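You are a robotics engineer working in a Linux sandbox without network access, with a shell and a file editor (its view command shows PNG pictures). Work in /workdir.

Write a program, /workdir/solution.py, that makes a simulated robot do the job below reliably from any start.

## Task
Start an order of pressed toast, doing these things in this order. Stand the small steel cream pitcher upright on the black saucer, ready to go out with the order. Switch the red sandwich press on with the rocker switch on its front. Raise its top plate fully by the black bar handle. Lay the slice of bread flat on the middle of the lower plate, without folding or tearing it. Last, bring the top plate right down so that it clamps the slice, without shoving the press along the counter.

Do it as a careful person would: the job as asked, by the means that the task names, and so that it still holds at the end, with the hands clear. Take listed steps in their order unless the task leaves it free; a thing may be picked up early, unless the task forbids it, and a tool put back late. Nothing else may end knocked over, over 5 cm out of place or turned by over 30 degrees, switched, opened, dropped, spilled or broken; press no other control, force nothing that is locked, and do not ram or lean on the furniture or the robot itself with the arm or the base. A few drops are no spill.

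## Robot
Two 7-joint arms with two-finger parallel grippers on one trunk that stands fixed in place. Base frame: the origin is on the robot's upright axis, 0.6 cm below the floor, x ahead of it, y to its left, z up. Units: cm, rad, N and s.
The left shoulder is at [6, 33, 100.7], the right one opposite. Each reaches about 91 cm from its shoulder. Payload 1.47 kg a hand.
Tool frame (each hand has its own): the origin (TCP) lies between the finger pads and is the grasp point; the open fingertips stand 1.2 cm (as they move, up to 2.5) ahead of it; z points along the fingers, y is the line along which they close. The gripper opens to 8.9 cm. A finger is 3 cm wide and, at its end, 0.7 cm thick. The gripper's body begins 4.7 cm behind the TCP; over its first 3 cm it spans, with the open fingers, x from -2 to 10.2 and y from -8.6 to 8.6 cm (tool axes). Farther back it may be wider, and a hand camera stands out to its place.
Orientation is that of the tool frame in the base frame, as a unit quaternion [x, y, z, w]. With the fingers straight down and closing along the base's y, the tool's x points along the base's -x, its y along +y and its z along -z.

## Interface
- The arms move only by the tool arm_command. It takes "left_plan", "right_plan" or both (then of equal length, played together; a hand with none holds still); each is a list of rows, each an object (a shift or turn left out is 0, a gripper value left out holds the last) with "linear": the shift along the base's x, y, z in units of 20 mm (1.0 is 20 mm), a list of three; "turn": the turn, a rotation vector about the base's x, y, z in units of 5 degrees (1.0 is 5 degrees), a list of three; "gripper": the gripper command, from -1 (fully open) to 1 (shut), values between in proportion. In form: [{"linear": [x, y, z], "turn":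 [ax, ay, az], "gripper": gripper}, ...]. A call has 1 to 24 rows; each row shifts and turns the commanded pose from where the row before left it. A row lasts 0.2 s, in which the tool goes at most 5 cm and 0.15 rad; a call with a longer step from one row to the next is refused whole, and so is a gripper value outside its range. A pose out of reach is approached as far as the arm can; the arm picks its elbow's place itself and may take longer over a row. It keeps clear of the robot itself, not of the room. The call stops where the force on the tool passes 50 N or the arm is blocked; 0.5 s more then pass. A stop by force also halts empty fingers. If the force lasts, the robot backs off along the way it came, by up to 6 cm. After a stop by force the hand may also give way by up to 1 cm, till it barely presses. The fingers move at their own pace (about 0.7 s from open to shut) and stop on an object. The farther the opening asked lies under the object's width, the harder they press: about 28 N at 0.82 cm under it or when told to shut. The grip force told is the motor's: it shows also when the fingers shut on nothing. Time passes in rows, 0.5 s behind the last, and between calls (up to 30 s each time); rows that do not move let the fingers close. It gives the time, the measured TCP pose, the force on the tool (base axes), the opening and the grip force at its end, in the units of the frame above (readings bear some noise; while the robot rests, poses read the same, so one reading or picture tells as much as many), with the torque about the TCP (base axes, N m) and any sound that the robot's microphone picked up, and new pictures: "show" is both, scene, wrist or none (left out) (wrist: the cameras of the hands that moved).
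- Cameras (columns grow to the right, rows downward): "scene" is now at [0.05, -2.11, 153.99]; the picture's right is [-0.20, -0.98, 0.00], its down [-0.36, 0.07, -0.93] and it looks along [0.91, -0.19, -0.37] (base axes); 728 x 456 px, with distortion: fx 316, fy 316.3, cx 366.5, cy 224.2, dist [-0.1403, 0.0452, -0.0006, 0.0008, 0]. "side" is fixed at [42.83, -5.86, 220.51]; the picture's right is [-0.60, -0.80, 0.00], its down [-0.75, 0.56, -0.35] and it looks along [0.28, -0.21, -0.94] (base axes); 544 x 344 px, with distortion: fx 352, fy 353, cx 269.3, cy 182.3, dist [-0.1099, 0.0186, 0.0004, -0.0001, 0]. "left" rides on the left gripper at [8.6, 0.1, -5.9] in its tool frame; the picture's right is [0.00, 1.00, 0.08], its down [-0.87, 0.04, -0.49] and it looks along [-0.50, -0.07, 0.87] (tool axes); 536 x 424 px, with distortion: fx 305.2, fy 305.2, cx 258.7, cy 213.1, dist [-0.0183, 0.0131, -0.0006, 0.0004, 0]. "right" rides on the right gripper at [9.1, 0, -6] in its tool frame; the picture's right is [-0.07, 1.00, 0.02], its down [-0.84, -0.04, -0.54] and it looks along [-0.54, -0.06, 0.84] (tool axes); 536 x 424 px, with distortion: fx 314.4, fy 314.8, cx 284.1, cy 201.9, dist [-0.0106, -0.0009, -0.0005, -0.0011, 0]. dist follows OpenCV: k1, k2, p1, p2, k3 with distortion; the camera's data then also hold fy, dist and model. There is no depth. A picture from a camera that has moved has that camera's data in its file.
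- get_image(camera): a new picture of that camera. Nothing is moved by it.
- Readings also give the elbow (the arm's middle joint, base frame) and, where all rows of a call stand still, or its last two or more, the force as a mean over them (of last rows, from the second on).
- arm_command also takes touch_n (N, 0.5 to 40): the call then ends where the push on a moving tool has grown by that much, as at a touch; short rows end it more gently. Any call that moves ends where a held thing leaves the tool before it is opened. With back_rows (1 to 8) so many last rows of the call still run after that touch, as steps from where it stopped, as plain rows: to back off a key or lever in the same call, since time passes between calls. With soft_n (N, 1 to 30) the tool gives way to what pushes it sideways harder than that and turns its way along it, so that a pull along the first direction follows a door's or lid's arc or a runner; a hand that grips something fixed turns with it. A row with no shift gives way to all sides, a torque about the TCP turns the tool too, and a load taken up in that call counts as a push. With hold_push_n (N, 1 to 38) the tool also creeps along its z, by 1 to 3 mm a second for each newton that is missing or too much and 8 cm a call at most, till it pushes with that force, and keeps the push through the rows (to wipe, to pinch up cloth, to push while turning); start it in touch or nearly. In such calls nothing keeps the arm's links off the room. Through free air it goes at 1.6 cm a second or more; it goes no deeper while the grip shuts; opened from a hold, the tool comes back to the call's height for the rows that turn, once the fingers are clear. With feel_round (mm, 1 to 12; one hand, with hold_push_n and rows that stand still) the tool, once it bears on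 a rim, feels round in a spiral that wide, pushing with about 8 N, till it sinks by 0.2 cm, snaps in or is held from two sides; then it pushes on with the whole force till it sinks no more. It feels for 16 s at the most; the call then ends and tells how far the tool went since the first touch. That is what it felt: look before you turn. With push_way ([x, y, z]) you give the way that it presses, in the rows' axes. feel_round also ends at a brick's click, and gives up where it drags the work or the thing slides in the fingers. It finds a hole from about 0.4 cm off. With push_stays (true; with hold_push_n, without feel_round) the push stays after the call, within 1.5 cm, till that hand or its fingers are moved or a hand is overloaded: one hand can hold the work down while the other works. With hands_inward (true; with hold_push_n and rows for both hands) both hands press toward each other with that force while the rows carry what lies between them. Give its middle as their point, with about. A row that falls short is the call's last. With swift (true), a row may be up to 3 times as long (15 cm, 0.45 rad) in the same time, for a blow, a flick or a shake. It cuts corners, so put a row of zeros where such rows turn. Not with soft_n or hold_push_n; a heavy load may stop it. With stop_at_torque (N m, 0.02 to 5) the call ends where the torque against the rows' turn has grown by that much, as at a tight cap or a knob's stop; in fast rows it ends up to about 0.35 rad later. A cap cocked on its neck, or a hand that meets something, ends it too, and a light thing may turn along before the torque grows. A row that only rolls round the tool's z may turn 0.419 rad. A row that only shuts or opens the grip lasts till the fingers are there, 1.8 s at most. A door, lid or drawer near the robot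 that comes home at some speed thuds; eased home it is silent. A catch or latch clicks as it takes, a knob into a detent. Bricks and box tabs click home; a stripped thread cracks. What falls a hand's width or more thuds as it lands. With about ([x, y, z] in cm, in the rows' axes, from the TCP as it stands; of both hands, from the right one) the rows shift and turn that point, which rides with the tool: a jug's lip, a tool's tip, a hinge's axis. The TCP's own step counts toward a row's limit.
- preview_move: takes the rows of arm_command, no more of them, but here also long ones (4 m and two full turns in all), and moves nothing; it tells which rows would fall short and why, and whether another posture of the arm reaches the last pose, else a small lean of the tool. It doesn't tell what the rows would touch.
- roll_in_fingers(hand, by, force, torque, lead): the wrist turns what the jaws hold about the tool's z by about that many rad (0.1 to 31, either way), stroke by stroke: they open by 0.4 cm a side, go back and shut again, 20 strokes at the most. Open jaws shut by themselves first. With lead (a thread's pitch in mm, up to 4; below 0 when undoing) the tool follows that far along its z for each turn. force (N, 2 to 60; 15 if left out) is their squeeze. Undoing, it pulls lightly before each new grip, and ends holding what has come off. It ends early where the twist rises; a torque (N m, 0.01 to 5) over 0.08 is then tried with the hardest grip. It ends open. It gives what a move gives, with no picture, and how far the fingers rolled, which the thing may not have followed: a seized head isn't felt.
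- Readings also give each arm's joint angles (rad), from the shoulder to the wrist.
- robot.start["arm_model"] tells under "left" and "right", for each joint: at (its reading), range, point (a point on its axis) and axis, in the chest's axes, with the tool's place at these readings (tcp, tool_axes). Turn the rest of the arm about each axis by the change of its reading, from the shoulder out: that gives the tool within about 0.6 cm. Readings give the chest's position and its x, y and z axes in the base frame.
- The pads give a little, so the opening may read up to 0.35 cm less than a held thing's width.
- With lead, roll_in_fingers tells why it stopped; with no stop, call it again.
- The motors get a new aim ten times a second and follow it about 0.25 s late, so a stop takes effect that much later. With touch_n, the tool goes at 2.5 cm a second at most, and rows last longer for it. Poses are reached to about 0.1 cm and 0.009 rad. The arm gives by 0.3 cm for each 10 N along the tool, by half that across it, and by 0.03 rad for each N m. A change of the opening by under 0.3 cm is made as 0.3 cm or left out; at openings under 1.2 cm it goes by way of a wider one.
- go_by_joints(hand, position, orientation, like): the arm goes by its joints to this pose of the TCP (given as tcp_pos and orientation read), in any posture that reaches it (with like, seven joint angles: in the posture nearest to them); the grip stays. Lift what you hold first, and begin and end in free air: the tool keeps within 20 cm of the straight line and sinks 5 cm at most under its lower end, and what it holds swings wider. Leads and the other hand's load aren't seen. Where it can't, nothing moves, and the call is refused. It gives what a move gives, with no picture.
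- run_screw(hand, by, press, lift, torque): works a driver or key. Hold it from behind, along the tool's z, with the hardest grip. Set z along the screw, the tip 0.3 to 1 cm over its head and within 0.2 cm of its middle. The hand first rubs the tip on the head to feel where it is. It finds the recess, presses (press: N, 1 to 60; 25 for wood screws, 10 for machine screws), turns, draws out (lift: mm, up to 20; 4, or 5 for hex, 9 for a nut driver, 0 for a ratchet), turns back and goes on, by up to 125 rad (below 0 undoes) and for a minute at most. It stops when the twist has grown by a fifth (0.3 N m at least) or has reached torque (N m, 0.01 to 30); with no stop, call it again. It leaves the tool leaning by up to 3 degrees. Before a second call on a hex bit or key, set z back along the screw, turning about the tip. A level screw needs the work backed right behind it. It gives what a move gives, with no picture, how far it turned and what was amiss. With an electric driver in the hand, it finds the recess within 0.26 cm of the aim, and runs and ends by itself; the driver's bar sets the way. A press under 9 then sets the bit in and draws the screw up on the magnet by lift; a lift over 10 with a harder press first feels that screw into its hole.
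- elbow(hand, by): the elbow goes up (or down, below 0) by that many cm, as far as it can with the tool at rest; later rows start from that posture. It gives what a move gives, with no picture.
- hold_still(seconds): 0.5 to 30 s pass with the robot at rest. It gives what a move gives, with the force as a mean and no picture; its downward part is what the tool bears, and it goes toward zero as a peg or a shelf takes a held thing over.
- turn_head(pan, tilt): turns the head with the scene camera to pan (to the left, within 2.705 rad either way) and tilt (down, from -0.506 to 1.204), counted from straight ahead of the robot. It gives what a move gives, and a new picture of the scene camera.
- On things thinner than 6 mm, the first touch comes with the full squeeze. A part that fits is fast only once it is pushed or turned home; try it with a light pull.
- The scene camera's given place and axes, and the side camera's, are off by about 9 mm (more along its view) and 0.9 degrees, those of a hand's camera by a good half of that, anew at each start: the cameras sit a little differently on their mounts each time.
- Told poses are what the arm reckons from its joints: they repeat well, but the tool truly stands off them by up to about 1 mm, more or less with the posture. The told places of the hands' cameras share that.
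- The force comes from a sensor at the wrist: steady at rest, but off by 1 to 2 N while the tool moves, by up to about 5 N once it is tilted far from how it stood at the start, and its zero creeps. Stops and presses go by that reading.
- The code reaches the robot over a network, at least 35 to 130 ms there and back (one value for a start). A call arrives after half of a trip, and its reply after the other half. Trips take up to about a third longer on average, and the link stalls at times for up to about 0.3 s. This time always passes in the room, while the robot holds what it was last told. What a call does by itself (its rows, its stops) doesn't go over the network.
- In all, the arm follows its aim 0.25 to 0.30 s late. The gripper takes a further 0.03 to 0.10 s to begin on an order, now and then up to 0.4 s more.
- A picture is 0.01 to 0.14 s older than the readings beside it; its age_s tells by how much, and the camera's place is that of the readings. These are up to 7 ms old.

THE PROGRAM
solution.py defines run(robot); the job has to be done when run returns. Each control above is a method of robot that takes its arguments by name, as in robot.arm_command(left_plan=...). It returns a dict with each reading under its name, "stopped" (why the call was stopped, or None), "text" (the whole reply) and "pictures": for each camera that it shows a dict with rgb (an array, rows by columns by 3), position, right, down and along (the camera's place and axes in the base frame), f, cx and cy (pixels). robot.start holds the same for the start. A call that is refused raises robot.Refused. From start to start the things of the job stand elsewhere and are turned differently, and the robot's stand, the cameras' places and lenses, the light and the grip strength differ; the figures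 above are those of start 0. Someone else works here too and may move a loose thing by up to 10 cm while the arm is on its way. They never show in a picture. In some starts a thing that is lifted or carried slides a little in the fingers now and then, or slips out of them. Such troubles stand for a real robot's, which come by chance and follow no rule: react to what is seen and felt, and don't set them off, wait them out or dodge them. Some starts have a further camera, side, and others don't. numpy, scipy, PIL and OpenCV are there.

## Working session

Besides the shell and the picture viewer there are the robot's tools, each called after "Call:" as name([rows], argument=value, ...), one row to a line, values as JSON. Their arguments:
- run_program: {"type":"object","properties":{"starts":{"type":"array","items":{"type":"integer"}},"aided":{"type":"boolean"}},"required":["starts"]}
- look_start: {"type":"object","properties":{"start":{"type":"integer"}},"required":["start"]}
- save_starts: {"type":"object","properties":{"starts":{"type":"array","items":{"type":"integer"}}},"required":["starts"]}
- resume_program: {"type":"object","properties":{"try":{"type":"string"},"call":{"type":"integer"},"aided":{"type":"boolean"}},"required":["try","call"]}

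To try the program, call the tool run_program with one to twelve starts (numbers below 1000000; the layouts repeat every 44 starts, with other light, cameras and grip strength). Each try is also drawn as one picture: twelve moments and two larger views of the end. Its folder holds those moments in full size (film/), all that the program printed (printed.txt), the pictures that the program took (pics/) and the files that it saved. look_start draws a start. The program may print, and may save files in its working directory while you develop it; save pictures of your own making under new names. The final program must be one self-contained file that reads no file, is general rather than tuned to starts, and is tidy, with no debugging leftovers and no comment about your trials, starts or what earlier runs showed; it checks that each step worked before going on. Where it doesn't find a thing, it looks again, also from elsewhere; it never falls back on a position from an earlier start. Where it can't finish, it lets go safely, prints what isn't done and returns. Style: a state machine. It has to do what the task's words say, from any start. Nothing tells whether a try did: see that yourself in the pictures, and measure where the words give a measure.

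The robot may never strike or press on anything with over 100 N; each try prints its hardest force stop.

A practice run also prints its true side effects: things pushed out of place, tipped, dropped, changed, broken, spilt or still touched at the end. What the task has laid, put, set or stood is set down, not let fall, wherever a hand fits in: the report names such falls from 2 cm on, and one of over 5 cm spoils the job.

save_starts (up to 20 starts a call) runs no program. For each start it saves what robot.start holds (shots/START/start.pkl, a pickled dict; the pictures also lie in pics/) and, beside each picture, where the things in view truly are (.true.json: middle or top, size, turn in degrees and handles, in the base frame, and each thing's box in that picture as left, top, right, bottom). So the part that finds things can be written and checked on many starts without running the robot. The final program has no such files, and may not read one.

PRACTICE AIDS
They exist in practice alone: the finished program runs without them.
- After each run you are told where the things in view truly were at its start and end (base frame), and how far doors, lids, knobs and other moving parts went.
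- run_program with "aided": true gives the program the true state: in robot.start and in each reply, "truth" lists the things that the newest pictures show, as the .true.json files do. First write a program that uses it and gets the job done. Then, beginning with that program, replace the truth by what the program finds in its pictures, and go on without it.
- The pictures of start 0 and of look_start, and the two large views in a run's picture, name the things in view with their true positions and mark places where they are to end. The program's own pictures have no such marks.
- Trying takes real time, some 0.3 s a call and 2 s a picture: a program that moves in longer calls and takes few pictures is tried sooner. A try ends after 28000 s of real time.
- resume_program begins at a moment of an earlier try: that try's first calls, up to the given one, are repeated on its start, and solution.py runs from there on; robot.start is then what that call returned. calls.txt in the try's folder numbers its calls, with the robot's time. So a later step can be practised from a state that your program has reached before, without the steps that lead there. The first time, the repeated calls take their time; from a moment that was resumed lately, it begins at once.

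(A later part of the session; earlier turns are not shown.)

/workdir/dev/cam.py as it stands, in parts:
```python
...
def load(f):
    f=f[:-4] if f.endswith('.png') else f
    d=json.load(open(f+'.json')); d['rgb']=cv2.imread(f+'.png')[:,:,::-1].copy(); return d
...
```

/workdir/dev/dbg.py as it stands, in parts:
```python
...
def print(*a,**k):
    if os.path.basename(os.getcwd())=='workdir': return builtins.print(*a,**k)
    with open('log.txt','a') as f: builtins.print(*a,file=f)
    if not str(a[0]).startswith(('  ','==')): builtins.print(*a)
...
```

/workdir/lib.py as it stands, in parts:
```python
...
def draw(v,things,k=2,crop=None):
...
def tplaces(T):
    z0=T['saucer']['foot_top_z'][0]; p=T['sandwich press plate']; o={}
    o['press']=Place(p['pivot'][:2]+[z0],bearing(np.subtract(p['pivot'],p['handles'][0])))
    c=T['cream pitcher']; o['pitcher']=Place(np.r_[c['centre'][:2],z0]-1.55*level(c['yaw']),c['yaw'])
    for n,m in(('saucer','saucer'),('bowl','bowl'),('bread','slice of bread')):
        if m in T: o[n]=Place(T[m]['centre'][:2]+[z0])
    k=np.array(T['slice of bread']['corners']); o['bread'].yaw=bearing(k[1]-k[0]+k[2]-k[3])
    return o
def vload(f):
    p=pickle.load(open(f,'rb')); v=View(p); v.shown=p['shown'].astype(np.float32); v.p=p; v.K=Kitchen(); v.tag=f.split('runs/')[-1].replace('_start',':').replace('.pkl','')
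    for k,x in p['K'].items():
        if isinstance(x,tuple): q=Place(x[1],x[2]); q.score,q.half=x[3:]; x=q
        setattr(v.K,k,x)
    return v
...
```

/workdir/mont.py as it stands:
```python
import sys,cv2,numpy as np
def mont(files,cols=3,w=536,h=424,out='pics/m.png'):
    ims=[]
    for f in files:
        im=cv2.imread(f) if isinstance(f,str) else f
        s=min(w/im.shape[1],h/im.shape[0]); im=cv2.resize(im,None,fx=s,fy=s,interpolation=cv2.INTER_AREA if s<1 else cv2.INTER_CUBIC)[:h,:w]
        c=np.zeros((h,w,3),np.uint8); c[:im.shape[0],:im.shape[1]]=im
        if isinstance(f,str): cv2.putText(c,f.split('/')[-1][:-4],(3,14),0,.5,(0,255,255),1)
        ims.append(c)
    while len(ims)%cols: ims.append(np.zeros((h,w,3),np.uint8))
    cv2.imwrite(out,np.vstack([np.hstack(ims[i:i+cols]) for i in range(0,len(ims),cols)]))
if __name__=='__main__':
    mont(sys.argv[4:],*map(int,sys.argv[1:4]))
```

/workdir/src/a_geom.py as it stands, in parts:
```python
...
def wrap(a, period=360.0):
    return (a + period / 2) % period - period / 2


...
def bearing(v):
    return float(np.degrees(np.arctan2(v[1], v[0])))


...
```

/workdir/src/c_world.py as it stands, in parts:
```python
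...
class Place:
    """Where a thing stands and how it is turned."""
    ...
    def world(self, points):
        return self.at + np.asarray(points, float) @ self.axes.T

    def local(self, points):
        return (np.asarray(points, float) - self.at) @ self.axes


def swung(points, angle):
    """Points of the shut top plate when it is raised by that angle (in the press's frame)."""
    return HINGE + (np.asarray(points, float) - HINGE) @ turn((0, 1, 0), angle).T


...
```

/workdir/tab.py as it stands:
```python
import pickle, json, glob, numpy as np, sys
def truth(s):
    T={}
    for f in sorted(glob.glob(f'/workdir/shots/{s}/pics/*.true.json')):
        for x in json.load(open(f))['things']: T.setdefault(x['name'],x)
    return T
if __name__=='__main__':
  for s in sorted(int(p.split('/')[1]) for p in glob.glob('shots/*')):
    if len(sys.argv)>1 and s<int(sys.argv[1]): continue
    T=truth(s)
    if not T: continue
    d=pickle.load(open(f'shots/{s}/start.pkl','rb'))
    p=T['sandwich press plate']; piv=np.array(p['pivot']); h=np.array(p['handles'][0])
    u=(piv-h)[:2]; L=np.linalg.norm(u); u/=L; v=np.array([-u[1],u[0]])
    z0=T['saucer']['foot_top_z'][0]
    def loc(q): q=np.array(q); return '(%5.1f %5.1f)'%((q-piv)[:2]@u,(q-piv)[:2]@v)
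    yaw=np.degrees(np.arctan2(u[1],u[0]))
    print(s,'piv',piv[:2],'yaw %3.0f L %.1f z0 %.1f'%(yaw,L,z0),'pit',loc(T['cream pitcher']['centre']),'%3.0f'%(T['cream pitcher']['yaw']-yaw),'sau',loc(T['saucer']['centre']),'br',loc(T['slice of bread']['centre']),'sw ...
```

Call:
run_program(starts=[0,6,9,16,18,19], aided=true)

```text
start 0: the program ran to its end; ended at 195 s after 96 calls; force stops 0; side effects: none; picture: runs/012_start0/film.png
truly, at the start (base frame, cm): cream pitcher middle [82.3, -12.5, 96.5], turned 81.0 degrees; saucer middle [68.0, 5.8, 93.1], turned -33.0 degrees; sandwich press switch middle [62.8, -49.0, 94.8], turned to -7.0 degrees (shut -7.0, open 7.0); sandwich press plate middle [74.3, -38.0, 101.3], turned to -0.0 degrees (shut 0.0, open 100.0); slice of bread middle [68.5, -13.2, 92.7]; batter cup middle [68.0, 24.6, 97.5], turned -96.0 degrees
truly, at the end (base frame, cm): cream pitcher middle [68.7, 7.2, 97.4], turned 71.0 degrees; saucer middle [68.0, 5.8, 93.1], turned -33.0 degrees; sandwich press switch middle [62.8, -49.0, 94.8], turned to 7.0 degrees (shut -7.0, open 7.0); sandwich press plate middle [92.9, -38.1, 112.6], turned to 100.0 degrees (shut 0.0, open 100.0); slice of bread middle [73.6, -38.5, 98.5]; second sandwich press plate top [74.9, -38.0, 97.9], turned -90.0 degrees; sandwich press middle [76.6, -38.0, 95.4], turned -90.0 degrees; bowl middle [65.6, -71.6, 94.4], turned 163.0 degrees; oat ring knob middle [90.0, -69.9, 118.5], turned to 0.0 degrees (shut 0.0, open 300.0); soup drawer middle [74.0, -15.5, 76.7], slid to 0.0 (shut 0.0, open 34.0)
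truly, parts that move: sandwich press switch turns from -7 (shut) to 7 (open) degrees: -7 at the start, -7 to 7 on the way, 7 at the end; sandwich press plate turns from 0 (shut) to 100 (open) degrees: -0 at the start, -0 to 100 on the way, 100 at the end; waffle baker switch turns from -24 (shut) to 24 (open) degrees: -24 at the start, -24 to -24 on the way, -24 at the end; sugar pourer lid turns from 0 (shut) to 100 (open) degrees: -0 at the start, -0 to -0 on the way, -0 at the end; sugar pourer lid turns from 0 (shut) to 100 (open) degrees: -0 at the start, -0 to -0 on the way, -0 at the end; sugar pourer lid turns from 0 (shut) to 100 (open) degrees: -0 at the start, -0 to -0 on the way, -0 at the end; oat ring knob turns from 0 (shut) to 300 (open) degrees: 0 at the start, 0 to 0 on the way, 0 at the end; soup kettle heat dial turns from 210 (shut) to 0 (open) degrees: 210 at the start, 210 to 210 on the way, 210 at the end
lower_plate: no hand has a clear way
lower_plate: no hand has a clear way
lower_plate: no hand has a clear way
lower_plate: no hand has a clear way

start 6: the program ran to its end; ended at 256 s after 120 calls; force stops 0; side effects: press was pushed out of place; picture: runs/012_start6/film.png
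truly, at the start (base frame, cm): cream pitcher middle [57.0, 18.0, 95.2], turned 91.0 degrees; saucer middle [45.0, 35.7, 91.8], turned -95.0 degrees; sandwich press switch middle [42.3, -20.5, 93.7], turned to -7.0 degrees (shut -7.0, open 7.0); sandwich press plate middle [52.5, -8.4, 100.1], turned to -0.0 degrees (shut 0.0, open 100.0); slice of bread middle [39.3, 16.9, 91.4]; sugar pourer middle [29.1, -55.3, 140.9], turned -150.0 degrees; sugar pourer middle [20.2, -55.8, 140.9], turned -169.0 degrees; grape bin lid middle [24.2, -63.5, 117.2], turned to -0.0 degrees (shut 0.0, open 85.0); oat ring knob middle [64.8, -30.7, 117.2], turned to 0.0 degrees (shut 0.0, open 300.0); soup kettle lid middle [75.8, 29.2, 123.2], turned -54.0 degrees; sugar pourer lid middle [29.1, -55.2, 147.0], turned to -0.0 degrees (shut 0.0, open 100.0); bowl middle [49.4, -38.1, 93.1], turned -138.0 degrees; soup kettle heat dial middle [61.7, 18.9, 95.9], turned to 210.0 degrees (shut 210.0, open 0.0); sugar pourer middle [11.7, -56.5, 140.9], turned 149.0 degrees; berry bin lid middle [13.0, -64.3, 117.2], turned to -0.0 degrees (shut 0.0, open 85.0); corn flake knob middle [66.2, -50.7, 117.2], turned to 0.0 degrees (shut 0.0, open 300.0)
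truly, at the end (base frame, cm): cream pitcher middle [45.1, 37.5, 96.1], turned 90.0 degrees; saucer middle [45.0, 35.7, 91.8], turned -95.0 degrees; sandwich press switch middle [32.3, -11.1, 93.4], turned to 7.0 degrees (shut -7.0, open 7.0); sandwich press plate middle [64.3, -11.2, 111.3], turned to 100.0 degrees (shut 0.0, open 100.0); slice of bread middle [51.2, -8.1, 97.2]; second sandwich press plate top [47.4, -5.0, 96.5], turned -110.0 degrees; oat ring knob middle [64.8, -30.7, 117.2], turned to 0.0 degrees (shut 0.0, open 300.0); oatmeal box middle [76.5, 2.7, 156.0], turned -86.0 degrees; oatmeal box middle [75.7, 13.2, 156.0], turned -86.0 degrees; oat ring hopper lid middle [76.3, -29.9, 152.5], turned 94.0 degrees; soup kettle lid middle [75.8, 29.2, 123.2], turned -54.0 degrees; sandwich press middle [49.0, -5.6, 94.1], turned -110.0 degrees; soup kettle heat dial middle [61.7, 18.9, 95.9], turned to 210.0 degrees (shut 210.0, open 0.0); rice puffs box middle [75.0, 23.6, 156.0], turned -86.0 degrees
truly, parts that move: sandwich press switch turns from -7 (shut) to 7 (open) degrees: -7 at the start, -7 to 7 on the way, 7 at the end; sandwich press plate turns from 0 (shut) to 100 (open) degrees: -0 at the start, -0 to 100 on the way, 100 at the end; grape bin lid turns from 0 (shut) to 85 (open) degrees: -0 at the start, -0 to -0 on the way, -0 at the end; oat ring knob turns from 0 (shut) to 300 (open) degrees: 0 at the start, 0 to 0 on the way, 0 at the end; sugar pourer lid turns from 0 (shut) to 100 (open) degrees: -0 at the start, -0 to -0 on the way, -0 at the end; soup kettle heat dial turns from 210 (shut) to 0 (open) degrees: 210 at the start, 210 to 210 on the way, 210 at the end; berry bin lid turns from 0 (shut) to 85 (open) degrees: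 -0 at the start, -0 to -0 on the way, -0 at the end; corn flake knob turns from 0 (shut) to 300 (open) degrees: 0 at the start, 0 to 0 on the way, 0 at the end
centre_slice: the slice is not where it was
lower_plate: stopped in row 13 (right hand): the force on the tool changed by as much as was asked; the commanded pose now lies on the row's line, as far along as the tool got
lower_plate: stopped in row 14 (right hand): the force on the tool changed by as much as was asked; the commanded pose now lies on the row's line, as far along as the tool got
lower_plate: stopped in row 14 (right hand): the force on the tool changed by as much as was asked; the commanded pose now lies on the row's line, as far along as the tool got

start 9: the program ran to its end; ended at 262 s after 123 calls; force stops 0; side effects: none; picture: runs/012_start9/film.png
truly, at the start (base frame, cm): cream pitcher middle [58.8, -45.9, 96.4], turned 37.0 degrees; saucer middle [63.5, -22.2, 93.0], turned 102.0 degrees; sandwich press plate middle [34.1, -57.2, 101.2], turned to -0.0 degrees (shut 0.0, open 100.0); slice of bread middle [44.6, -29.6, 92.5]
truly, at the end (base frame, cm): cream pitcher middle [65.0, -21.3, 97.3], turned 36.0 degrees; saucer middle [63.5, -22.2, 93.0], turned 102.0 degrees; sandwich press plate middle [33.8, -57.1, 101.6], turned to 1.7 degrees (shut 0.0, open 100.0); slice of bread middle [32.9, -56.3, 98.4]
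truly, parts that move: sandwich press plate turns from 0 (shut) to 100 (open) degrees: -0 at the start, -0 to 100 on the way, 1.7 at the end; oat ring knob turns from 0 (shut) to 300 (open) degrees: 0 at the start, 0 to 0 on the way, 0 at the end; sandwich press switch turns from -7 (shut) to 7 (open) degrees: -7 at the start, -7 to 7 on the way, 7 at the end; soup kettle heat dial turns from 210 (shut) to 0 (open) degrees: 210 at the start, 210 to 210 on the way, 210 at the end; soup drawer slides from 0 (shut) to 340 (open) mm: 58.1 at the start, 58.1 to 58.1 on the way, 58.1 at the end; cereal drawer slides from 0 (shut) to 340 (open) mm: 0 at the start, 0 to 0 on the way, 0 at the end; corn flake knob turns from 0 (shut) to 300 (open) degrees: 0 at the start, 0 to 0 on the way, 0 at the end; orange bin lid turns from 0 (shut) to 85 (open) degrees: -0 at the start, -0 to -0 on the way, -0 at the end
Done: the pitcher is on the saucer, and the press is on and shut on the slice.

start 16: the program ran to its end; ended at 222 s after 105 calls; force stops 0; side effects: none; picture: runs/012_start16/film.png
truly, at the start (base frame, cm): cream pitcher middle [78.1, 15.0, 96.7], turned 87.0 degrees; saucer middle [62.7, 33.1, 93.3], turned 48.0 degrees; sandwich press switch middle [63.2, -25.0, 95.0], turned to -7.0 degrees (shut -7.0, open 7.0); sandwich press plate middle [70.6, -11.0, 101.5], turned to -0.0 degrees (shut 0.0, open 100.0); slice of bread middle [64.6, 14.5, 92.9]; batter cup middle [57.6, 50.6, 97.7], turned -80.0 degrees; sugar pourer middle [34.5, -64.9, 142.3], turned 151.0 degrees; sugar pourer middle [43.0, -63.8, 142.3], turned -166.0 degrees; sugar pourer middle [25.4, -65.9, 142.3], turned -179.0 degrees; berry jam portion middle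 [38.0, -70.7, 112.1], turned 174.0 degrees; sugar pourer middle [51.8, -63.0, 142.3], turned -148.0 degrees; berry bin lid middle [36.1, -72.6, 118.7], turned to -0.0 degrees (shut 0.0, open 85.0); sugar pourer lid middle [34.5, -64.8, 148.3], turned to -0.0 degrees (shut 0.0, open 100.0); grape jelly portion middle [47.1, -69.9, 112.1], turned -170.0 degrees; sugar pourer lid middle [42.9, -63.7, 148.3], turned to -0.0 degrees (shut 0.0, open 100.0); grape bin lid middle [47.3, -71.6, 120.8], turned to 16.1 degrees (shut 0.0, open 85.0)
truly, at the end (base frame, cm): cream pitcher middle [62.9, 34.7, 97.6], turned 87.0 degrees; saucer middle [62.7, 33.1, 93.3], turned 48.0 degrees; sandwich press switch middle [63.2, -25.0, 94.9], turned to 7.0 degrees (shut -7.0, open 7.0); sandwich press plate middle [88.3, -5.1, 112.8], turned to 100.0 degrees (shut 0.0, open 100.0); slice of bread middle [70.4, -10.9, 98.7]; second sandwich press plate top [71.2, -10.8, 98.0], turned -72.0 degrees; sandwich press middle [72.8, -10.3, 95.6], turned -72.0 degrees; bowl middle [71.4, -37.6, 94.6], turned 144.0 degrees; oat ring knob middle [86.4, -36.9, 118.7], turned to 0.0 degrees (shut 0.0, open 300.0); soup kettle heat dial middle [81.1, 19.4, 97.4], turned to 210.0 degrees (shut 210.0, open 0.0); bran flakes box middle [90.8, 49.1, 157.4], turned -83.0 degrees
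truly, parts that move: sandwich press switch turns from -7 (shut) to 7 (open) degrees: -7 at the start, -7 to 7 on the way, 7 at the end; sandwich press plate turns from 0 (shut) to 100 (open) degrees: -0 at the start, -0 to 100 on the way, 100 at the end; berry bin lid turns from 0 (shut) to 85 (open) degrees: -0 at the start, -0 to -0 on the way, -0 at the end; sugar pourer lid turns from 0 (shut) to 100 (open) degrees: -0 at the start, -0 to -0 on the way, -0 at the end; sugar pourer lid turns from 0 (shut) to 100 (open) degrees: -0 at the start, -0 to -0 on the way, -0 at the end; grape bin lid turns from 0 (shut) to 85 (open) degrees: 16.1 at the start, 16.1 to 16.1 on the way, 16.1 at the end; sugar pourer lid turns from 0 (shut) to 100 (open) degrees: -0 at the start, -0 to -0 on the way, -0 at the end; sugar pourer lid turns from 0 (shut) to 100 (open) degrees: -0 at the start, -0 to -0 on the way, -0 at the end
lower_plate: no hand has a clear way
lower_plate: no hand has a clear way
lower_plate: no hand has a clear way
lower_plate: no hand has a clear way

start 18: the program ran to its end; ended at 298 s after 141 calls; force stops 0; side effects: none; picture: runs/012_start18/film.png
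truly, at the start (base frame, cm): cream pitcher middle [61.8, -50.0, 95.0], turned 57.0 degrees; saucer middle [65.3, -29.7, 91.6], turned -147.0 degrees; sandwich press switch middle [21.9, -63.6, 93.3], turned to -7.0 degrees (shut -7.0, open 7.0); sandwich press plate middle [37.6, -61.0, 99.8], turned to -0.0 degrees (shut 0.0, open 100.0); slice of bread middle [52.6, -41.9, 91.1]
truly, at the end (base frame, cm): cream pitcher middle [66.3, -28.4, 95.9], turned 62.0 degrees; saucer middle [65.3, -29.7, 91.6], turned -147.0 degrees; sandwich press switch middle [22.2, -63.3, 93.2], turned to 7.0 degrees (shut -7.0, open 7.0); sandwich press plate middle [37.9, -61.0, 100.2], turned to 1.8 degrees (shut 0.0, open 100.0); slice of bread middle [37.5, -60.6, 97.0]; sandwich press middle [39.7, -62.3, 93.8], turned -126.0 degrees
truly, parts that move: sandwich press switch turns from -7 (shut) to 7 (open) degrees: -7 at the start, -7 to 7 on the way, 7 at the end; sandwich press plate turns from 0 (shut) to 100 (open) degrees: -0 at the start, -0 to 100 on the way, 1.8 at the end; oat ring knob turns from 0 (shut) to 300 (open) degrees: 0 at the start, 0 to 0 on the way, 0 at the end; soup drawer slides from 0 (shut) to 340 (open) mm: 0 at the start, 0 to 0 on the way, 0 at the end; soup kettle heat dial turns from 210 (shut) to 0 (open) degrees: 210 at the start, 210 to 210 on the way, 210 at the end; cereal drawer slides from 0 (shut) to 340 (open) mm: 0 at the start, 0 to 0 on the way, 0 at the end; grape bin lid turns from 0 (shut) to 85 (open) degrees: 7.2 at the start, 7.2 to 7.2 on the way, 7.2 at the end; corn flake knob turns from 0 (shut) to 300 (open) degrees: 0 at the start, 0 to 0 on the way, 0 at the end
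lay_slice: stopped in row 5 (right hand): the held thing left the tool; the commanded pose is now the measured one
Done: the pitcher is on the saucer, and the press is on and shut on the slice.

start 19: the program ran to its end; ended at 213 s after 107 calls; force stops 0; side effects: none; picture: runs/012_start19/film.png
truly, at the start (base frame, cm): cream pitcher middle [64.9, 39.5, 96.9], turned 112.0 degrees; saucer middle [40.0, 39.8, 93.5], turned -58.0 degrees; sandwich press switch middle [75.1, 1.3, 95.2], turned to -7.0 degrees (shut -7.0, open 7.0); sandwich press plate middle [75.1, 17.2, 101.7], turned to -0.0 degrees (shut 0.0, open 100.0); slice of bread middle [51.8, 28.6, 93.0]; batter cup middle [35.6, 66.0, 97.9], turned -54.0 degrees
truly, at the end (base frame, cm): cream pitcher middle [39.6, 41.5, 97.8], turned 111.0 degrees; saucer middle [40.0, 39.8, 93.5], turned -58.0 degrees; sandwich press switch middle [75.1, 1.3, 95.1], turned to 7.0 degrees (shut -7.0, open 7.0); sandwich press plate middle [75.1, 17.2, 102.1], turned to 1.7 degrees (shut 0.0, open 100.0); slice of bread middle [74.8, 17.3, 98.9]; second sandwich press plate top [75.5, 17.6, 98.2], turned -44.0 degrees; whipped butter portion middle [69.6, -76.3, 112.3], turned -142.0 degrees; pure honey portion middle [61.1, -83.7, 112.3], turned -142.0 degrees; butter bin lid middle [70.6, -77.4, 119.8], turned to 6.8 degrees (shut 0.0, open 85.0); orange bin lid middle [79.0, -70.0, 118.9], turned to -0.0 degrees (shut 0.0, open 85.0); honey bin lid middle [62.1, -84.8, 118.9], turned to -0.0 degrees (shut 0.0, open 85.0); whipped butter portion middle [73.2, -80.5, 112.3], turned -135.0 degrees; orange marmalade portion middle [81.7, -73.1, 112.3], turned -137.0 degrees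; pure honey portion middle [64.7, -87.8, 112.3], turned -143.0 degrees; berry bin lid middle [87.5, -62.7, 118.9], turned to -0.0 degrees (shut 0.0, open 85.0); sugar pourer middle [68.4, -68.6, 142.4], turned -143.0 degrees
truly, parts that move: sandwich press switch turns from -7 (shut) to 7 (open) degrees: -7 at the start, -7 to 7 on the way, 7 at the end; sandwich press plate turns from 0 (shut) to 100 (open) degrees: -0 at the start, -0 to 100 on the way, 1.7 at the end; butter bin lid turns from 0 (shut) to 85 (open) degrees: 6.8 at the start, 6.8 to 6.8 on the way, 6.8 at the end; orange bin lid turns from 0 (shut) to 85 (open) degrees: -0 at the start, -0 to -0 on the way, -0 at the end; honey bin lid turns from 0 (shut) to 85 (open) degrees: -0 at the start, -0 to -0 on the way, -0 at the end; berry bin lid turns from 0 (shut) to 85 (open) degrees: -0 at the start, -0 to -0 on the way, -0 at the end; soup drawer slides from 0 (shut) to 340 (open) mm: 61 at the start, 61 to 61 on the way, 61 at the end; soup kettle heat dial turns from 210 (shut) to 0 (open) degrees: 210 at the start, 210 to 210 on the way, 210 at the end
Done: the pitcher is on the saucer, and the press is on and shut on the slice.
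```

```bash
cd /workdir; export OMP_NUM_THREADS=1; sed -n '/== switch/,$p' runs/012_start6/log.txt | cut -c1-130 | head -70; cat > pm.py <<'E'
from lib import *
for d in sorted(glob.glob('runs/'+sys.argv[1])):
    print(d,end=': '); last=None
    for f in sorted(glob.glob(d+'/v*')):
        T=pickle.load(open(f,'rb'))['truth']; t=T['sandwich press plate']; x=np.r_[t['pivot'][:2],bearing(t['axis'])]
        if last is not None and np.abs(x-last).max()>.05: print(f.split('/')[-1][:-4],(x-last).round(1),end='; ')
        last=x
    print()
E
python3 pm.py '01[12]*'
```

```text
== switch_on call 34 t 65.1 real 134
   chose right 0.17 (0, 70) [ 0.23 -0.81  0.42  2.25 -0.07  1.01  0.57]
   fingers right [-0.5   0.13  0.45] 0.8
   found press <[66.68 -6.5  90.7 ] 6.3> 0.52  err [ 0.18  0.5  -0.05] 0.5
   chose right 3.46 (40, 20, -45) [-0.35 -0.08 -0.46  3.03 -1.69 -1.2  -0.59]
   lamp 2.146469 0.0
   stopped: stopped in row 6 (right hand): TOUCH [array([-1.9,  0. ,  0.3])]
   pushed 4 [-1.89  0.21  0.3 ] [-0.63 -0.03  0.05]
   lamp 0.8699379 0.0
    heard: click
   pushed 8 [-5.55 -2.91 -1.8 ] [ 0.63 -0.01 -0.15]
   lamp 177.39085 0.0
== raise_plate call 50 t 89.5 real 184
   posture off [-0.07  0.01  0.07 -0.    0.   -0.01 -0.01]
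   chose right 3.15 (0, 20, 10, -90, -10, 0.5) [ 0.74 -0.83  0.63  2.87 -0.99  0.92  0.32]
   arc 0.0 [-0.39 -0.76  0.5 ] 2.72
   arc 60.0 [1.44 0.74 0.89] 2.16
   arc 99.5 [  4.98  -2.93 -13.98] 2.44
   plate {0.0: np.float64(0.053038800584344986), 100.0: np.float64(0.11799782048635658)}
== check_slice call 67 t 130.6 real 294
   chose right 0.2 (0, 70) [ 0.69  0.05  0.75  1.92 -0.83  1.15  1.7 ]
   fingers right [-0.47  0.12  0.47] 0.7
   found slice <[39.27 18.4  90.7 ] -70.0> 1.00 [5.74 5.47] err [-0.03  0.2  -0.08] -0.6
== slide_to_edge call 70 t 135.8 real 303
   chose right 1.96 (<[32.86 14.87 90.7 ] 94.7>, np.float64(4.652327493394358), 90) [ 0.98  0.57  0.01  0.98 -0.01  1.59  0.64]
   fingers right [-0.42  0.16  0.41] 0.61
   found slice <[39.25 18.37 90.7 ] -69.0> 1.00 [5.75 5.49] err [-0.05  0.17 -0.08] 0.4
   slid [0.9 0.6 1.8]
   fingers right [-0.41  0.13  0.42] 0.67
   found slice <[33.21 15.08 90.7 ] -84.0> 1.00 [5.76 5.42] err [0.11 0.28 0.02] 1.4
== lay_slice call 77 t 168.4 real 417
   chose right 1.22 (0, 25, -90, 0) [ 0.58  0.04  0.96  2.1  -1.11  1.2   0.43]
   fingers right [-0.31  0.23  0.33] 0.6
   found slice <[32.76 15.02 90.7 ] -88.0> 0.90 [5.69 5.42] err [-0.34  0.22  0.02] -2.6
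    under w 3.96 g 0.1 F [-0.2 -0.3  0.5] (array([-0.28,  0.94,  3.96]), array([ 2.5 , 37.34,  0.6 ]))
    shut w 0.84 g 3.1 F [-0.2 -0.7  0.1] (array([-0.24,  0.92,  4.35]), array([ 2.1 , 37.37,  0.9 ]))
    up w 0.84 g 1.9 F [-0.1 -0.3  0. ] (array([-0.19, -0.52,  4.62]), array([ 4.31, 37.39,  8.3 ]))
    over w 0.84 g 2.0 F [-0.1 -0.3  0.1] (array([-0.2 , -0.79,  4.61]), array([23.09, 12.99, 14.5 ]))
== check_slice call 95 t 201.1 real 720
   chose right 0.15 (0, 70) [ 0.03 -0.76  0.6   2.47  0.07  0.67  0.5 ]
   fingers right [-0.53  0.15  0.49] 0.82
   found slice <[51.24 -5.06 96.6 ] -89.0> 0.79 [6.14 5.44] err [-0.16  3.14  0.02] -5.5
== centre_slice call 98 t 204.9 real 730
   chose right 0.31 (<[52.56 -8.05 96.6 ] -89.0>, np.float64(4.652327493394358), 90) [ 0.5   0.22  0.06  1.33 -0.01  1.59  0.48]
   fingers right [-0.45  0.14  0.42] 0.75
   found slice <[51.54 -7.95 96.6 ] -85.0> 1.00 [5.81 5.48] err [0.14 0.25 0.02] -1.5
centre_slice: the slice is not where it was
== check_slice call 102 t 211.2 real 741
   chose right 0.16 (0, 70) [ 0.08 -0.72  0.63  2.43 -0.02  0.7   0.64]
   fingers right [-0.53  0.14  0.43] 0.77
   found slice <[51.49 -7.94 96.6 ] -83.0> 1.00 [5.86 5.46] err [0.09 0.26 0.02] 0.5
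== lower_plate call 106 t 215.9 real 751
   posture off [ 0.06  0.   -0.06 -0.   -0.   -0.01  0.  ]
   chose right 3.05 (0, 20, 10, -90, -10, 0.5) [ 0.33  0.04  0.23  1.67 -1.48  0.62 -0.03]
   stopped: stopped in row 13 (right hand): TOUCH [array([-0.9, -0.6,  0.7])]
lower_plate: stopped in row 13 (right hand): the force on the tool changed by as much as was asked; the commanded pose now lies on
== lower_plate call 112 t 233.0 real 787
   posture off [ 0.05 -0.   -0.05  0.   -0.    0.    0.  ]
   chose right 2.97 (0, 20, 10, -90, -10, 0.5) [ 0.33  0.04  0.23  1.67 -1.48  0.62 -0.03]
   stopped: stopped in row 14 (right hand): TOUCH [array([-1.4, -0.1,  3.1])]
lower_plate: stopped in row 14 (right hand): the force on the tool changed by as much as was asked; the commanded pose now lies on
== lower_plate call 116 t 244.1 real 815
   chose right 2.97 (0, 20, 10, -90, -10, 0.5) [ 0.33  0.04  0.23  1.67 -1.48  0.62 -0.03]
   stopped: stopped in row 14 (right hand): TOUCH [array([-2. , -0.3,  1.4])]
lower_plate: stopped in row 14 (right hand): the force on the tool changed by as much as was asked; the commanded pose now lies on
runs/011_start3: 
runs/011_start4: v12_raise_plate_scene [0.1 0.  0.5]; 
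runs/012_start0: v11_switch_on_right [0.1 0.  0. ]; 
runs/012_start16: 
runs/012_start18: v11_switch_on_right [0.1 0.  0. ]; v12_raise_plate_scene [ 0.1 -0.3 -0.8]; 
runs/012_start19: 
runs/012_start6: v11_switch_on_right [0.4 0.6 1.7]; v12_raise_plate_scene [ -6.8  -3.2 -26.8]; 
runs/012_start9: v12_raise_plate_scene [ 0.3 -0.1  1.3]; v22_lower_plate_scene [-0.9  0.  -2.5]; 
```

View /workdir/runs/012_start6/film.png

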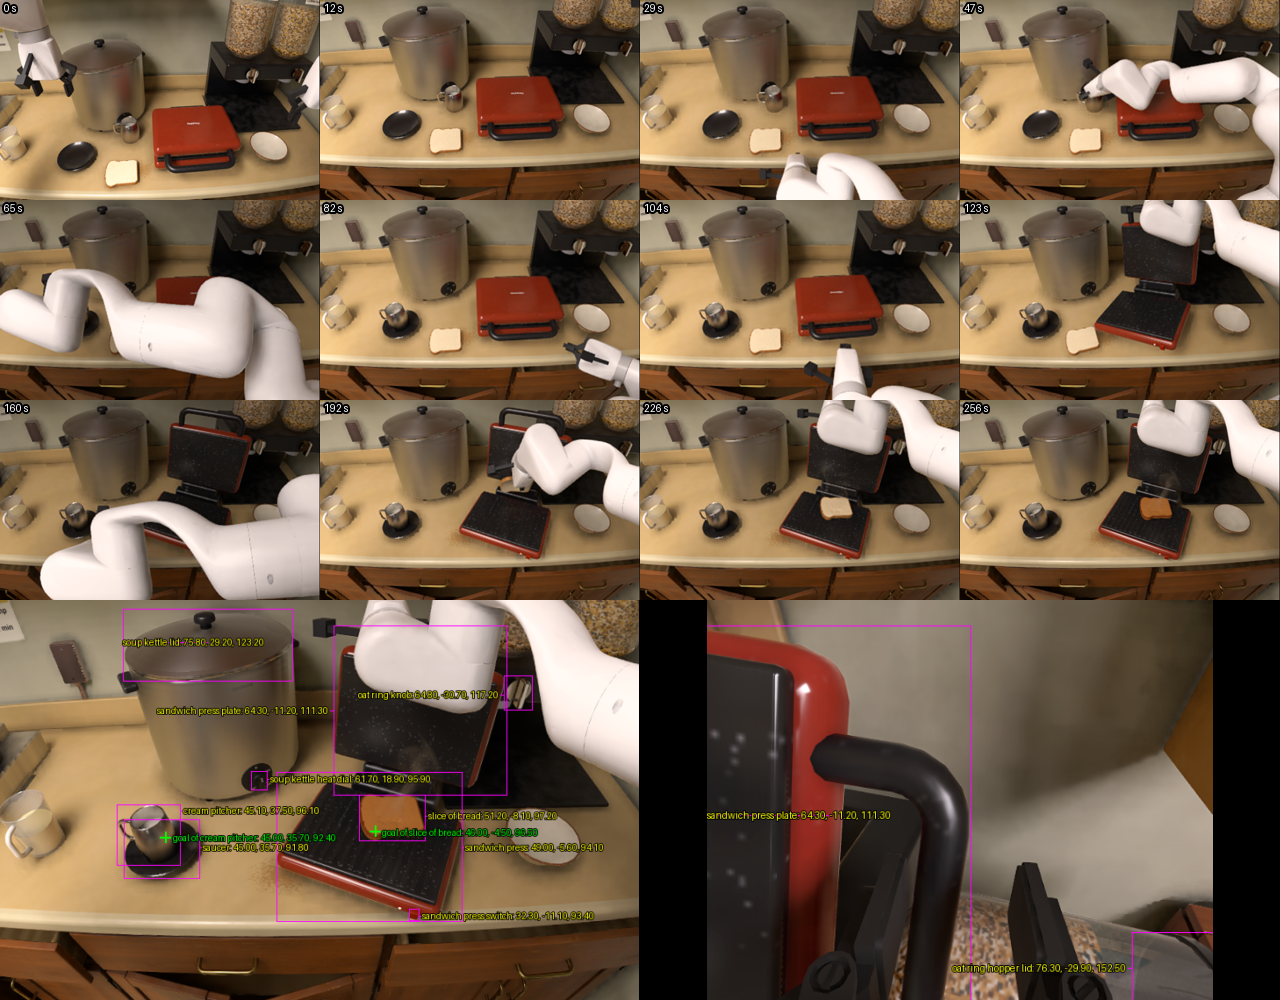

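```bash
cd /workdir && export OMP_NUM_THREADS=1; cat > t6.py <<'E'
from lib import *
KK=pickle.load(open('kitchens.pkl','rb'))
names=set()
for s in KK:
    T=truth(s); P=tplaces(T)['press']; C=Place(*KK[s]['counter'])
    for n in T:
        if ('ring' in n or 'dispens' in n) and n not in names: names.add(n); print(s,T[n])
    k=T.get('oat ring knob')
    if k:
        D=Place(np.r_[k['pivot'][:2],P.at[2]],bearing(k['axis'])); 
        if abs(wrap(D.yaw-C.yaw))>90: D=Place(D.at,D.yaw+180)
        print(s,'knob in counter',C.local(D.at)[:2].round(1),round(wrap(D.yaw-C.yaw),1),'lid right edge in knob frame',D.local(P.world(swung([(-15,-15,9.5),(-24,-15,11)],100))).round(1).tolist())
v=vload(glob.glob('runs/012_start6/v12*')[0]); T=truth(6); k=T['oat ring knob']; D=Place(np.r_[k['pivot'][:2],90.75],4)
ims=[draw(v,[D.world([(x,y,z) for x in(2,24) for y in(10,-30) for z in(22,30)])],2,150)]
for f in ('v03','v08'):
    v=vload(glob.glob('runs/012_start6/%s*'%f)[0]); ims.append(draw(v,[D.world([(x,y,z) for x in(2,24) for y in(10,-30) for z in(0,22,30)])],2))
mont(ims+[sorted(glob.glob('runs/012_start6/film/*'))[7],'shots/6/pics/000_side.png'],3,530,420)
E
python3 t6.py
```

```text
6 {'name': 'oat ring knob', 'centre': [64.8, -30.7, 117.2], 'handles': [[63.6, -30.8, 117.2]], 'moves': 'turns', 'axis': [1.0, 0.07, 0.0], 'pivot': [66.3, -30.6, 117.2], 'now': 0.0, 'shut_open': [0.0, 300.0]}
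6 knob in counter [ 32.5 -10.1] -0.2 lid right edge in knob frame [[7.2, 8.7, 21.5], [10.2, 8.8, 30.1]]
7 knob in counter [ 32.1 -10.6] -0.1 lid right edge in knob frame [[8.0, 15.9, 21.5], [11.0, 16.7, 30.1]]
11 knob in counter [ 32.3 -10.5] 0.3 lid right edge in knob frame [[5.4, 18.7, 21.5], [8.4, 18.5, 30.1]]
17 knob in counter [ 32.4 -10.7] 0.1 lid right edge in knob frame [[2.9, 20.8, 21.5], [5.9, 21.3, 30.1]]
```

View /workdir/pics/m.png

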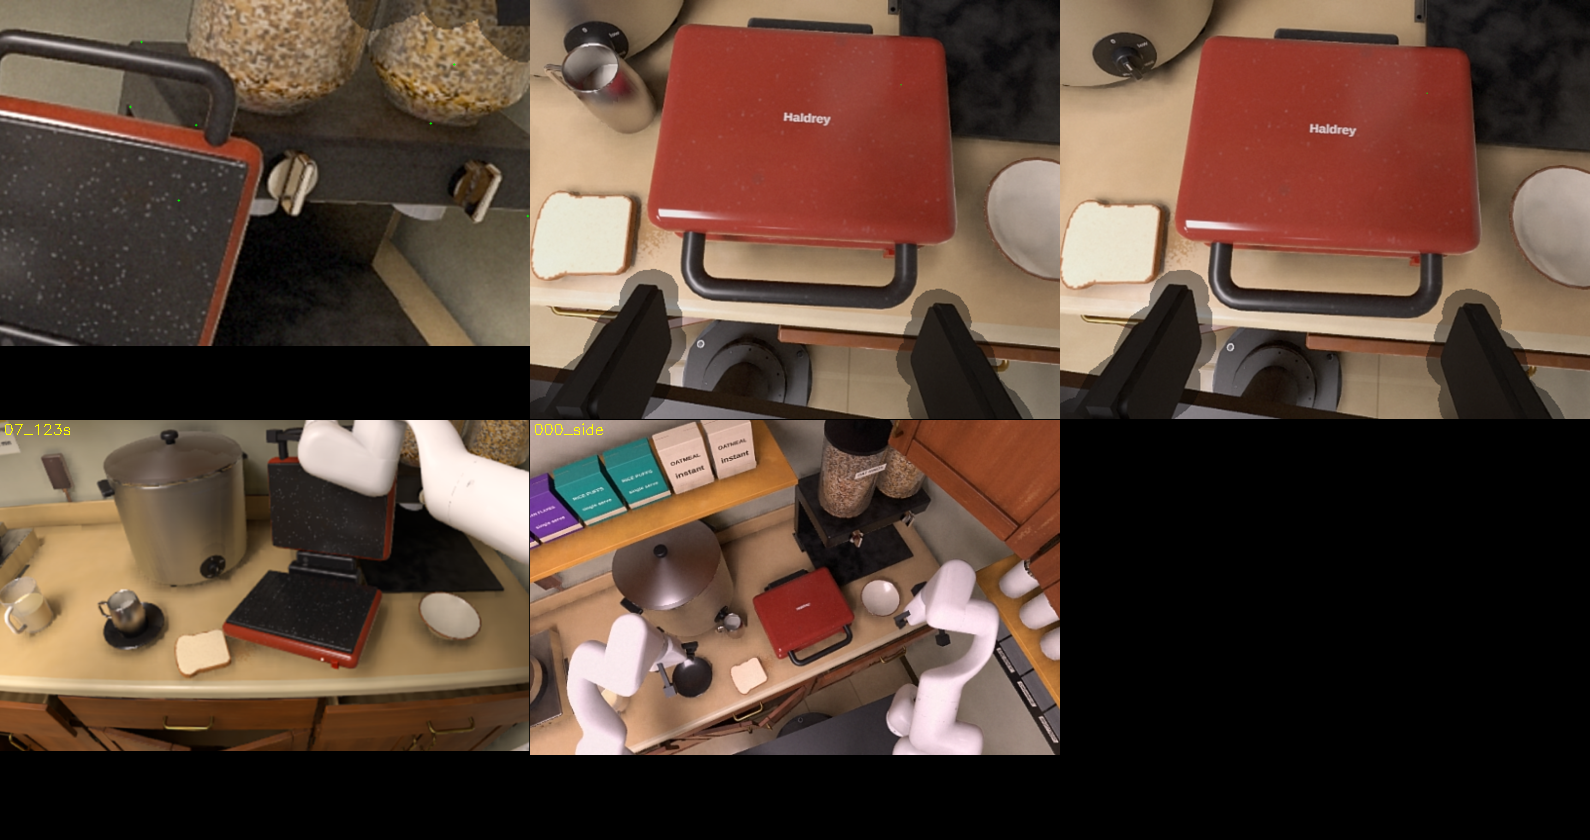

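```bash
cd /workdir && export OMP_NUM_THREADS=1; for s in 0 9 16 18 19; do echo "-- $s"; grep -E "found press|pushed|arc |plate \{|FIXED|heard|felt" runs/012_start$s/log.txt | tail -n +3 | sed 's/np.float64//g; s/<.*>//' | cut -c1-75 | paste - - ; done; cat > t7.py <<'E'
from lib import *
names={}; ims=[]
for d in sorted(glob.glob('runs/01[12]*')):
    v=vload(sorted(glob.glob(d+'/v*'))[-1]); T=v.p['truth']; C=v.K.counter
    for n in T:
        if 'dispens' in n or 'hopper' in n: names[n]=T[n]
    k=T.get('oat ring knob')
    if k:
        print(d,C.local(k['pivot']),round(wrap(bearing(k['axis'])-C.yaw),1))
        v=vload(glob.glob(d+'/v*raise_plate_scene*')[0]); D=Place(k['pivot'],bearing(k['axis']))
        v0=vload(glob.glob(d+'/v02*')[0]); v0.at,v0.axes=v.at,v.axes
        ims.append(draw(v0,[D.world([(x,y,z) for x in(0,) for y in np.arange(-30,10.1,2) for z in(-3.5,3.5)]+[(x,10,z) for x in np.arange(0,25,2) for z in(-3.5,3.5)]+[(x,10,-26.4) for x in np.arange(0,25,2)])],4,30))
print(names); mont(ims[:6],3,530,480)
E
python3 t7.py
```

```text
-- 0
   found press  0.74  err [ 0.27 -0.14  0.14] 0.3	   felt 92.07814156041572 -0.11378525121445193 [ 0.35 61.3  -1.1 ]
   found press  0.70  err [ 0.3  -0.31  0.03] 0.2	   pushed 4 [-1.5   0.59  0.  ] [-0.52 -0.01  0.05]
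    heard: click	   pushed 8 [-2.8   0.59  0.5 ] [-0.34 -0.03 -0.05]
   arc 0.0 [-0.2  0.1  0.2] 2.72	   arc 60.0 [4.06 0.71 0.43] 2.17
   arc 95.0 [ 9.47 -1.1   0.73] 2.17	   plate {0.0: (0.4154815430321113), 100.0: (0.728304409809199)}
-- 9
   found press  0.70  err [ 0.14 -0.06  0.18] 0.5	   felt 91.8414221170197 -0.18595426305535057 [ 0.05 56.15 -0.86]
   FIXED	   found press  0.62  err [ 0.15 -0.09 -0.01] 0.5
   pushed 4 [-1.14  0.8  -1.7 ] [-0.54  0.01 -0.02]	    heard: click
   pushed 8 [-2.19  0.94 -1.7 ] [-0.28 -0.01  0.01]	   arc 0.0 [ 1.19  0.56 -1.  ] 2.72
   arc 60.0 [ 4.48 -0.24  1.35] 2.16	   arc 99.5 [10.19  1.16 -0.91] 2.16
   plate {0.0: (0.3249784717419022), 100.0: (0.7450549618165447)}	   arc 100.0 [3.69 1.14 0.37] 2.16
   arc 60.0 [ 2.27  1.22 -0.87] 2.76	   arc 1.5 [ 0.67  1.03 -1.18] 2.72
   plate {0.0: (0.40720947464026996), 100.0: (0.0)}	
-- 16
   found press  0.64  err [0.35 0.18 0.22] 0.0	   felt 92.13586720359389 -0.23860321045071942 [-0.22 42.06 -1.02]
   FIXED	   found press  0.62  err [ 0.28  0.18 -0.01] 0.7
   pushed 4 [-1.71 -0.68  0.  ] [-0.71 -0.02 -0.02]	    heard: click
   pushed 8 [-2.44 -0.33  0.  ] [-0.5   0.02 -0.06]	   arc 0.0 [-0.22 -0.03  0.4 ] 2.71
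   arc 60.0 [ 2.85 -2.29  0.74] 2.16	   arc 95.0 [ 5.55 -3.   -0.33] 2.16
   plate {0.0: (0.36163995264104115), 100.0: (0.7215583198617948)}	
-- 18
   found press  0.65  err [ 0.06 -0.18  0.07] -0.7	   felt 90.52892505185075 0.008344587355765043 [-0.62 48.23 -1.09]
   found press  0.77  err [-0.01 -0.18  0.08] -0.7	   pushed 4 [-1.52 -0.1  -0.1 ] [-0.14 -0.08  0.  ]
    heard: click	   pushed 8 [-3.39  0.3   0.6 ] [ 0.08  0.03 -0.04]
   arc 0.0 [ 0.37 -0.35  0.1 ] 2.73	   arc 60.0 [ 3.42 -1.29  0.92] 2.17
   arc 99.5 [ 9.91  2.21 -2.9 ] 2.17	   plate {0.0: (0.31741426520322985), 100.0: (0.37807107637965254)}
   arc 100.0 [-3.44  0.79  1.06] 2.17	   arc 60.0 [ 0.57 -0.05 -1.42] 2.76
   arc 1.5 [ 0.19 -0.11  0.41] 2.73	   plate {0.0: (0.4795554516165096), 100.0: (0.16215378734134026)}
-- 19
   found press  0.57  err [0.03 0.48 0.25] -0.1	   felt 92.40440574064466 -0.1999283987706093 [-0.2  41.81 -0.85]
   found press  0.62  err [-0.02  0.46  0.05] 0.2	    heard: click
   pushed 4 [-1.35 -0.18 -1.3 ] [-0.51  0.   -0.04]	   arc 0.0 [ 2.33 -0.12 -0.7 ] 2.72
   arc 60.0 [4.43 0.18 2.67] 2.11	   arc 99.5 [ 6.82  0.31 -0.14] 2.18
   plate {0.0: (0.3849391949450074), 100.0: (0.7361383535251891)}	   arc 100.0 [0.27 0.1  1.92] 2.18
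   arc 60.0 [ 4.16 -1.24 -0.39] 2.75	   arc 1.5 [ 2.2  -0.12 -0.44] 2.72
   plate {0.0: (0.538491878514355), 100.0: (0.0)}	
runs/011_start3 [ 31.73 -10.15  26.67] -0.1
runs/011_start4 [ 32.07 -10.54  26.66] -0.2
runs/012_start0 [ 30.7  -10.19  26.42] -1.9
runs/012_start16 [ 32.59 -10.53  26.56] 0.2
runs/012_start18 [ 33.31 -10.48  26.47] 0.5
runs/012_start19 [ 32.04 -10.47  26.5 ] 0.0
runs/012_start6 [ 31.91 -10.6   26.5 ] -0.6
runs/012_start9 [32.03 -9.94 26.56] -0.5
{'oat ring hopper lid': {'name': 'oat ring hopper lid', 'centre': [33.9, -92.0, 153.7], 'size': [17.6, 16.7, 3.6], 'yaw': 46.0, 'tilt': 0, 'foot_top_z': [151.9, 155.5]}, 'corn flake hopper lid': {'name': 'corn flake hopper lid', 'centre': [77.8, -49.8, 152.5], 'size': [17.6, 16.7, 3.6], 'yaw': 94.0, 'tilt': 0, 'foot_top_z': [150.7, 154.3]}}
```

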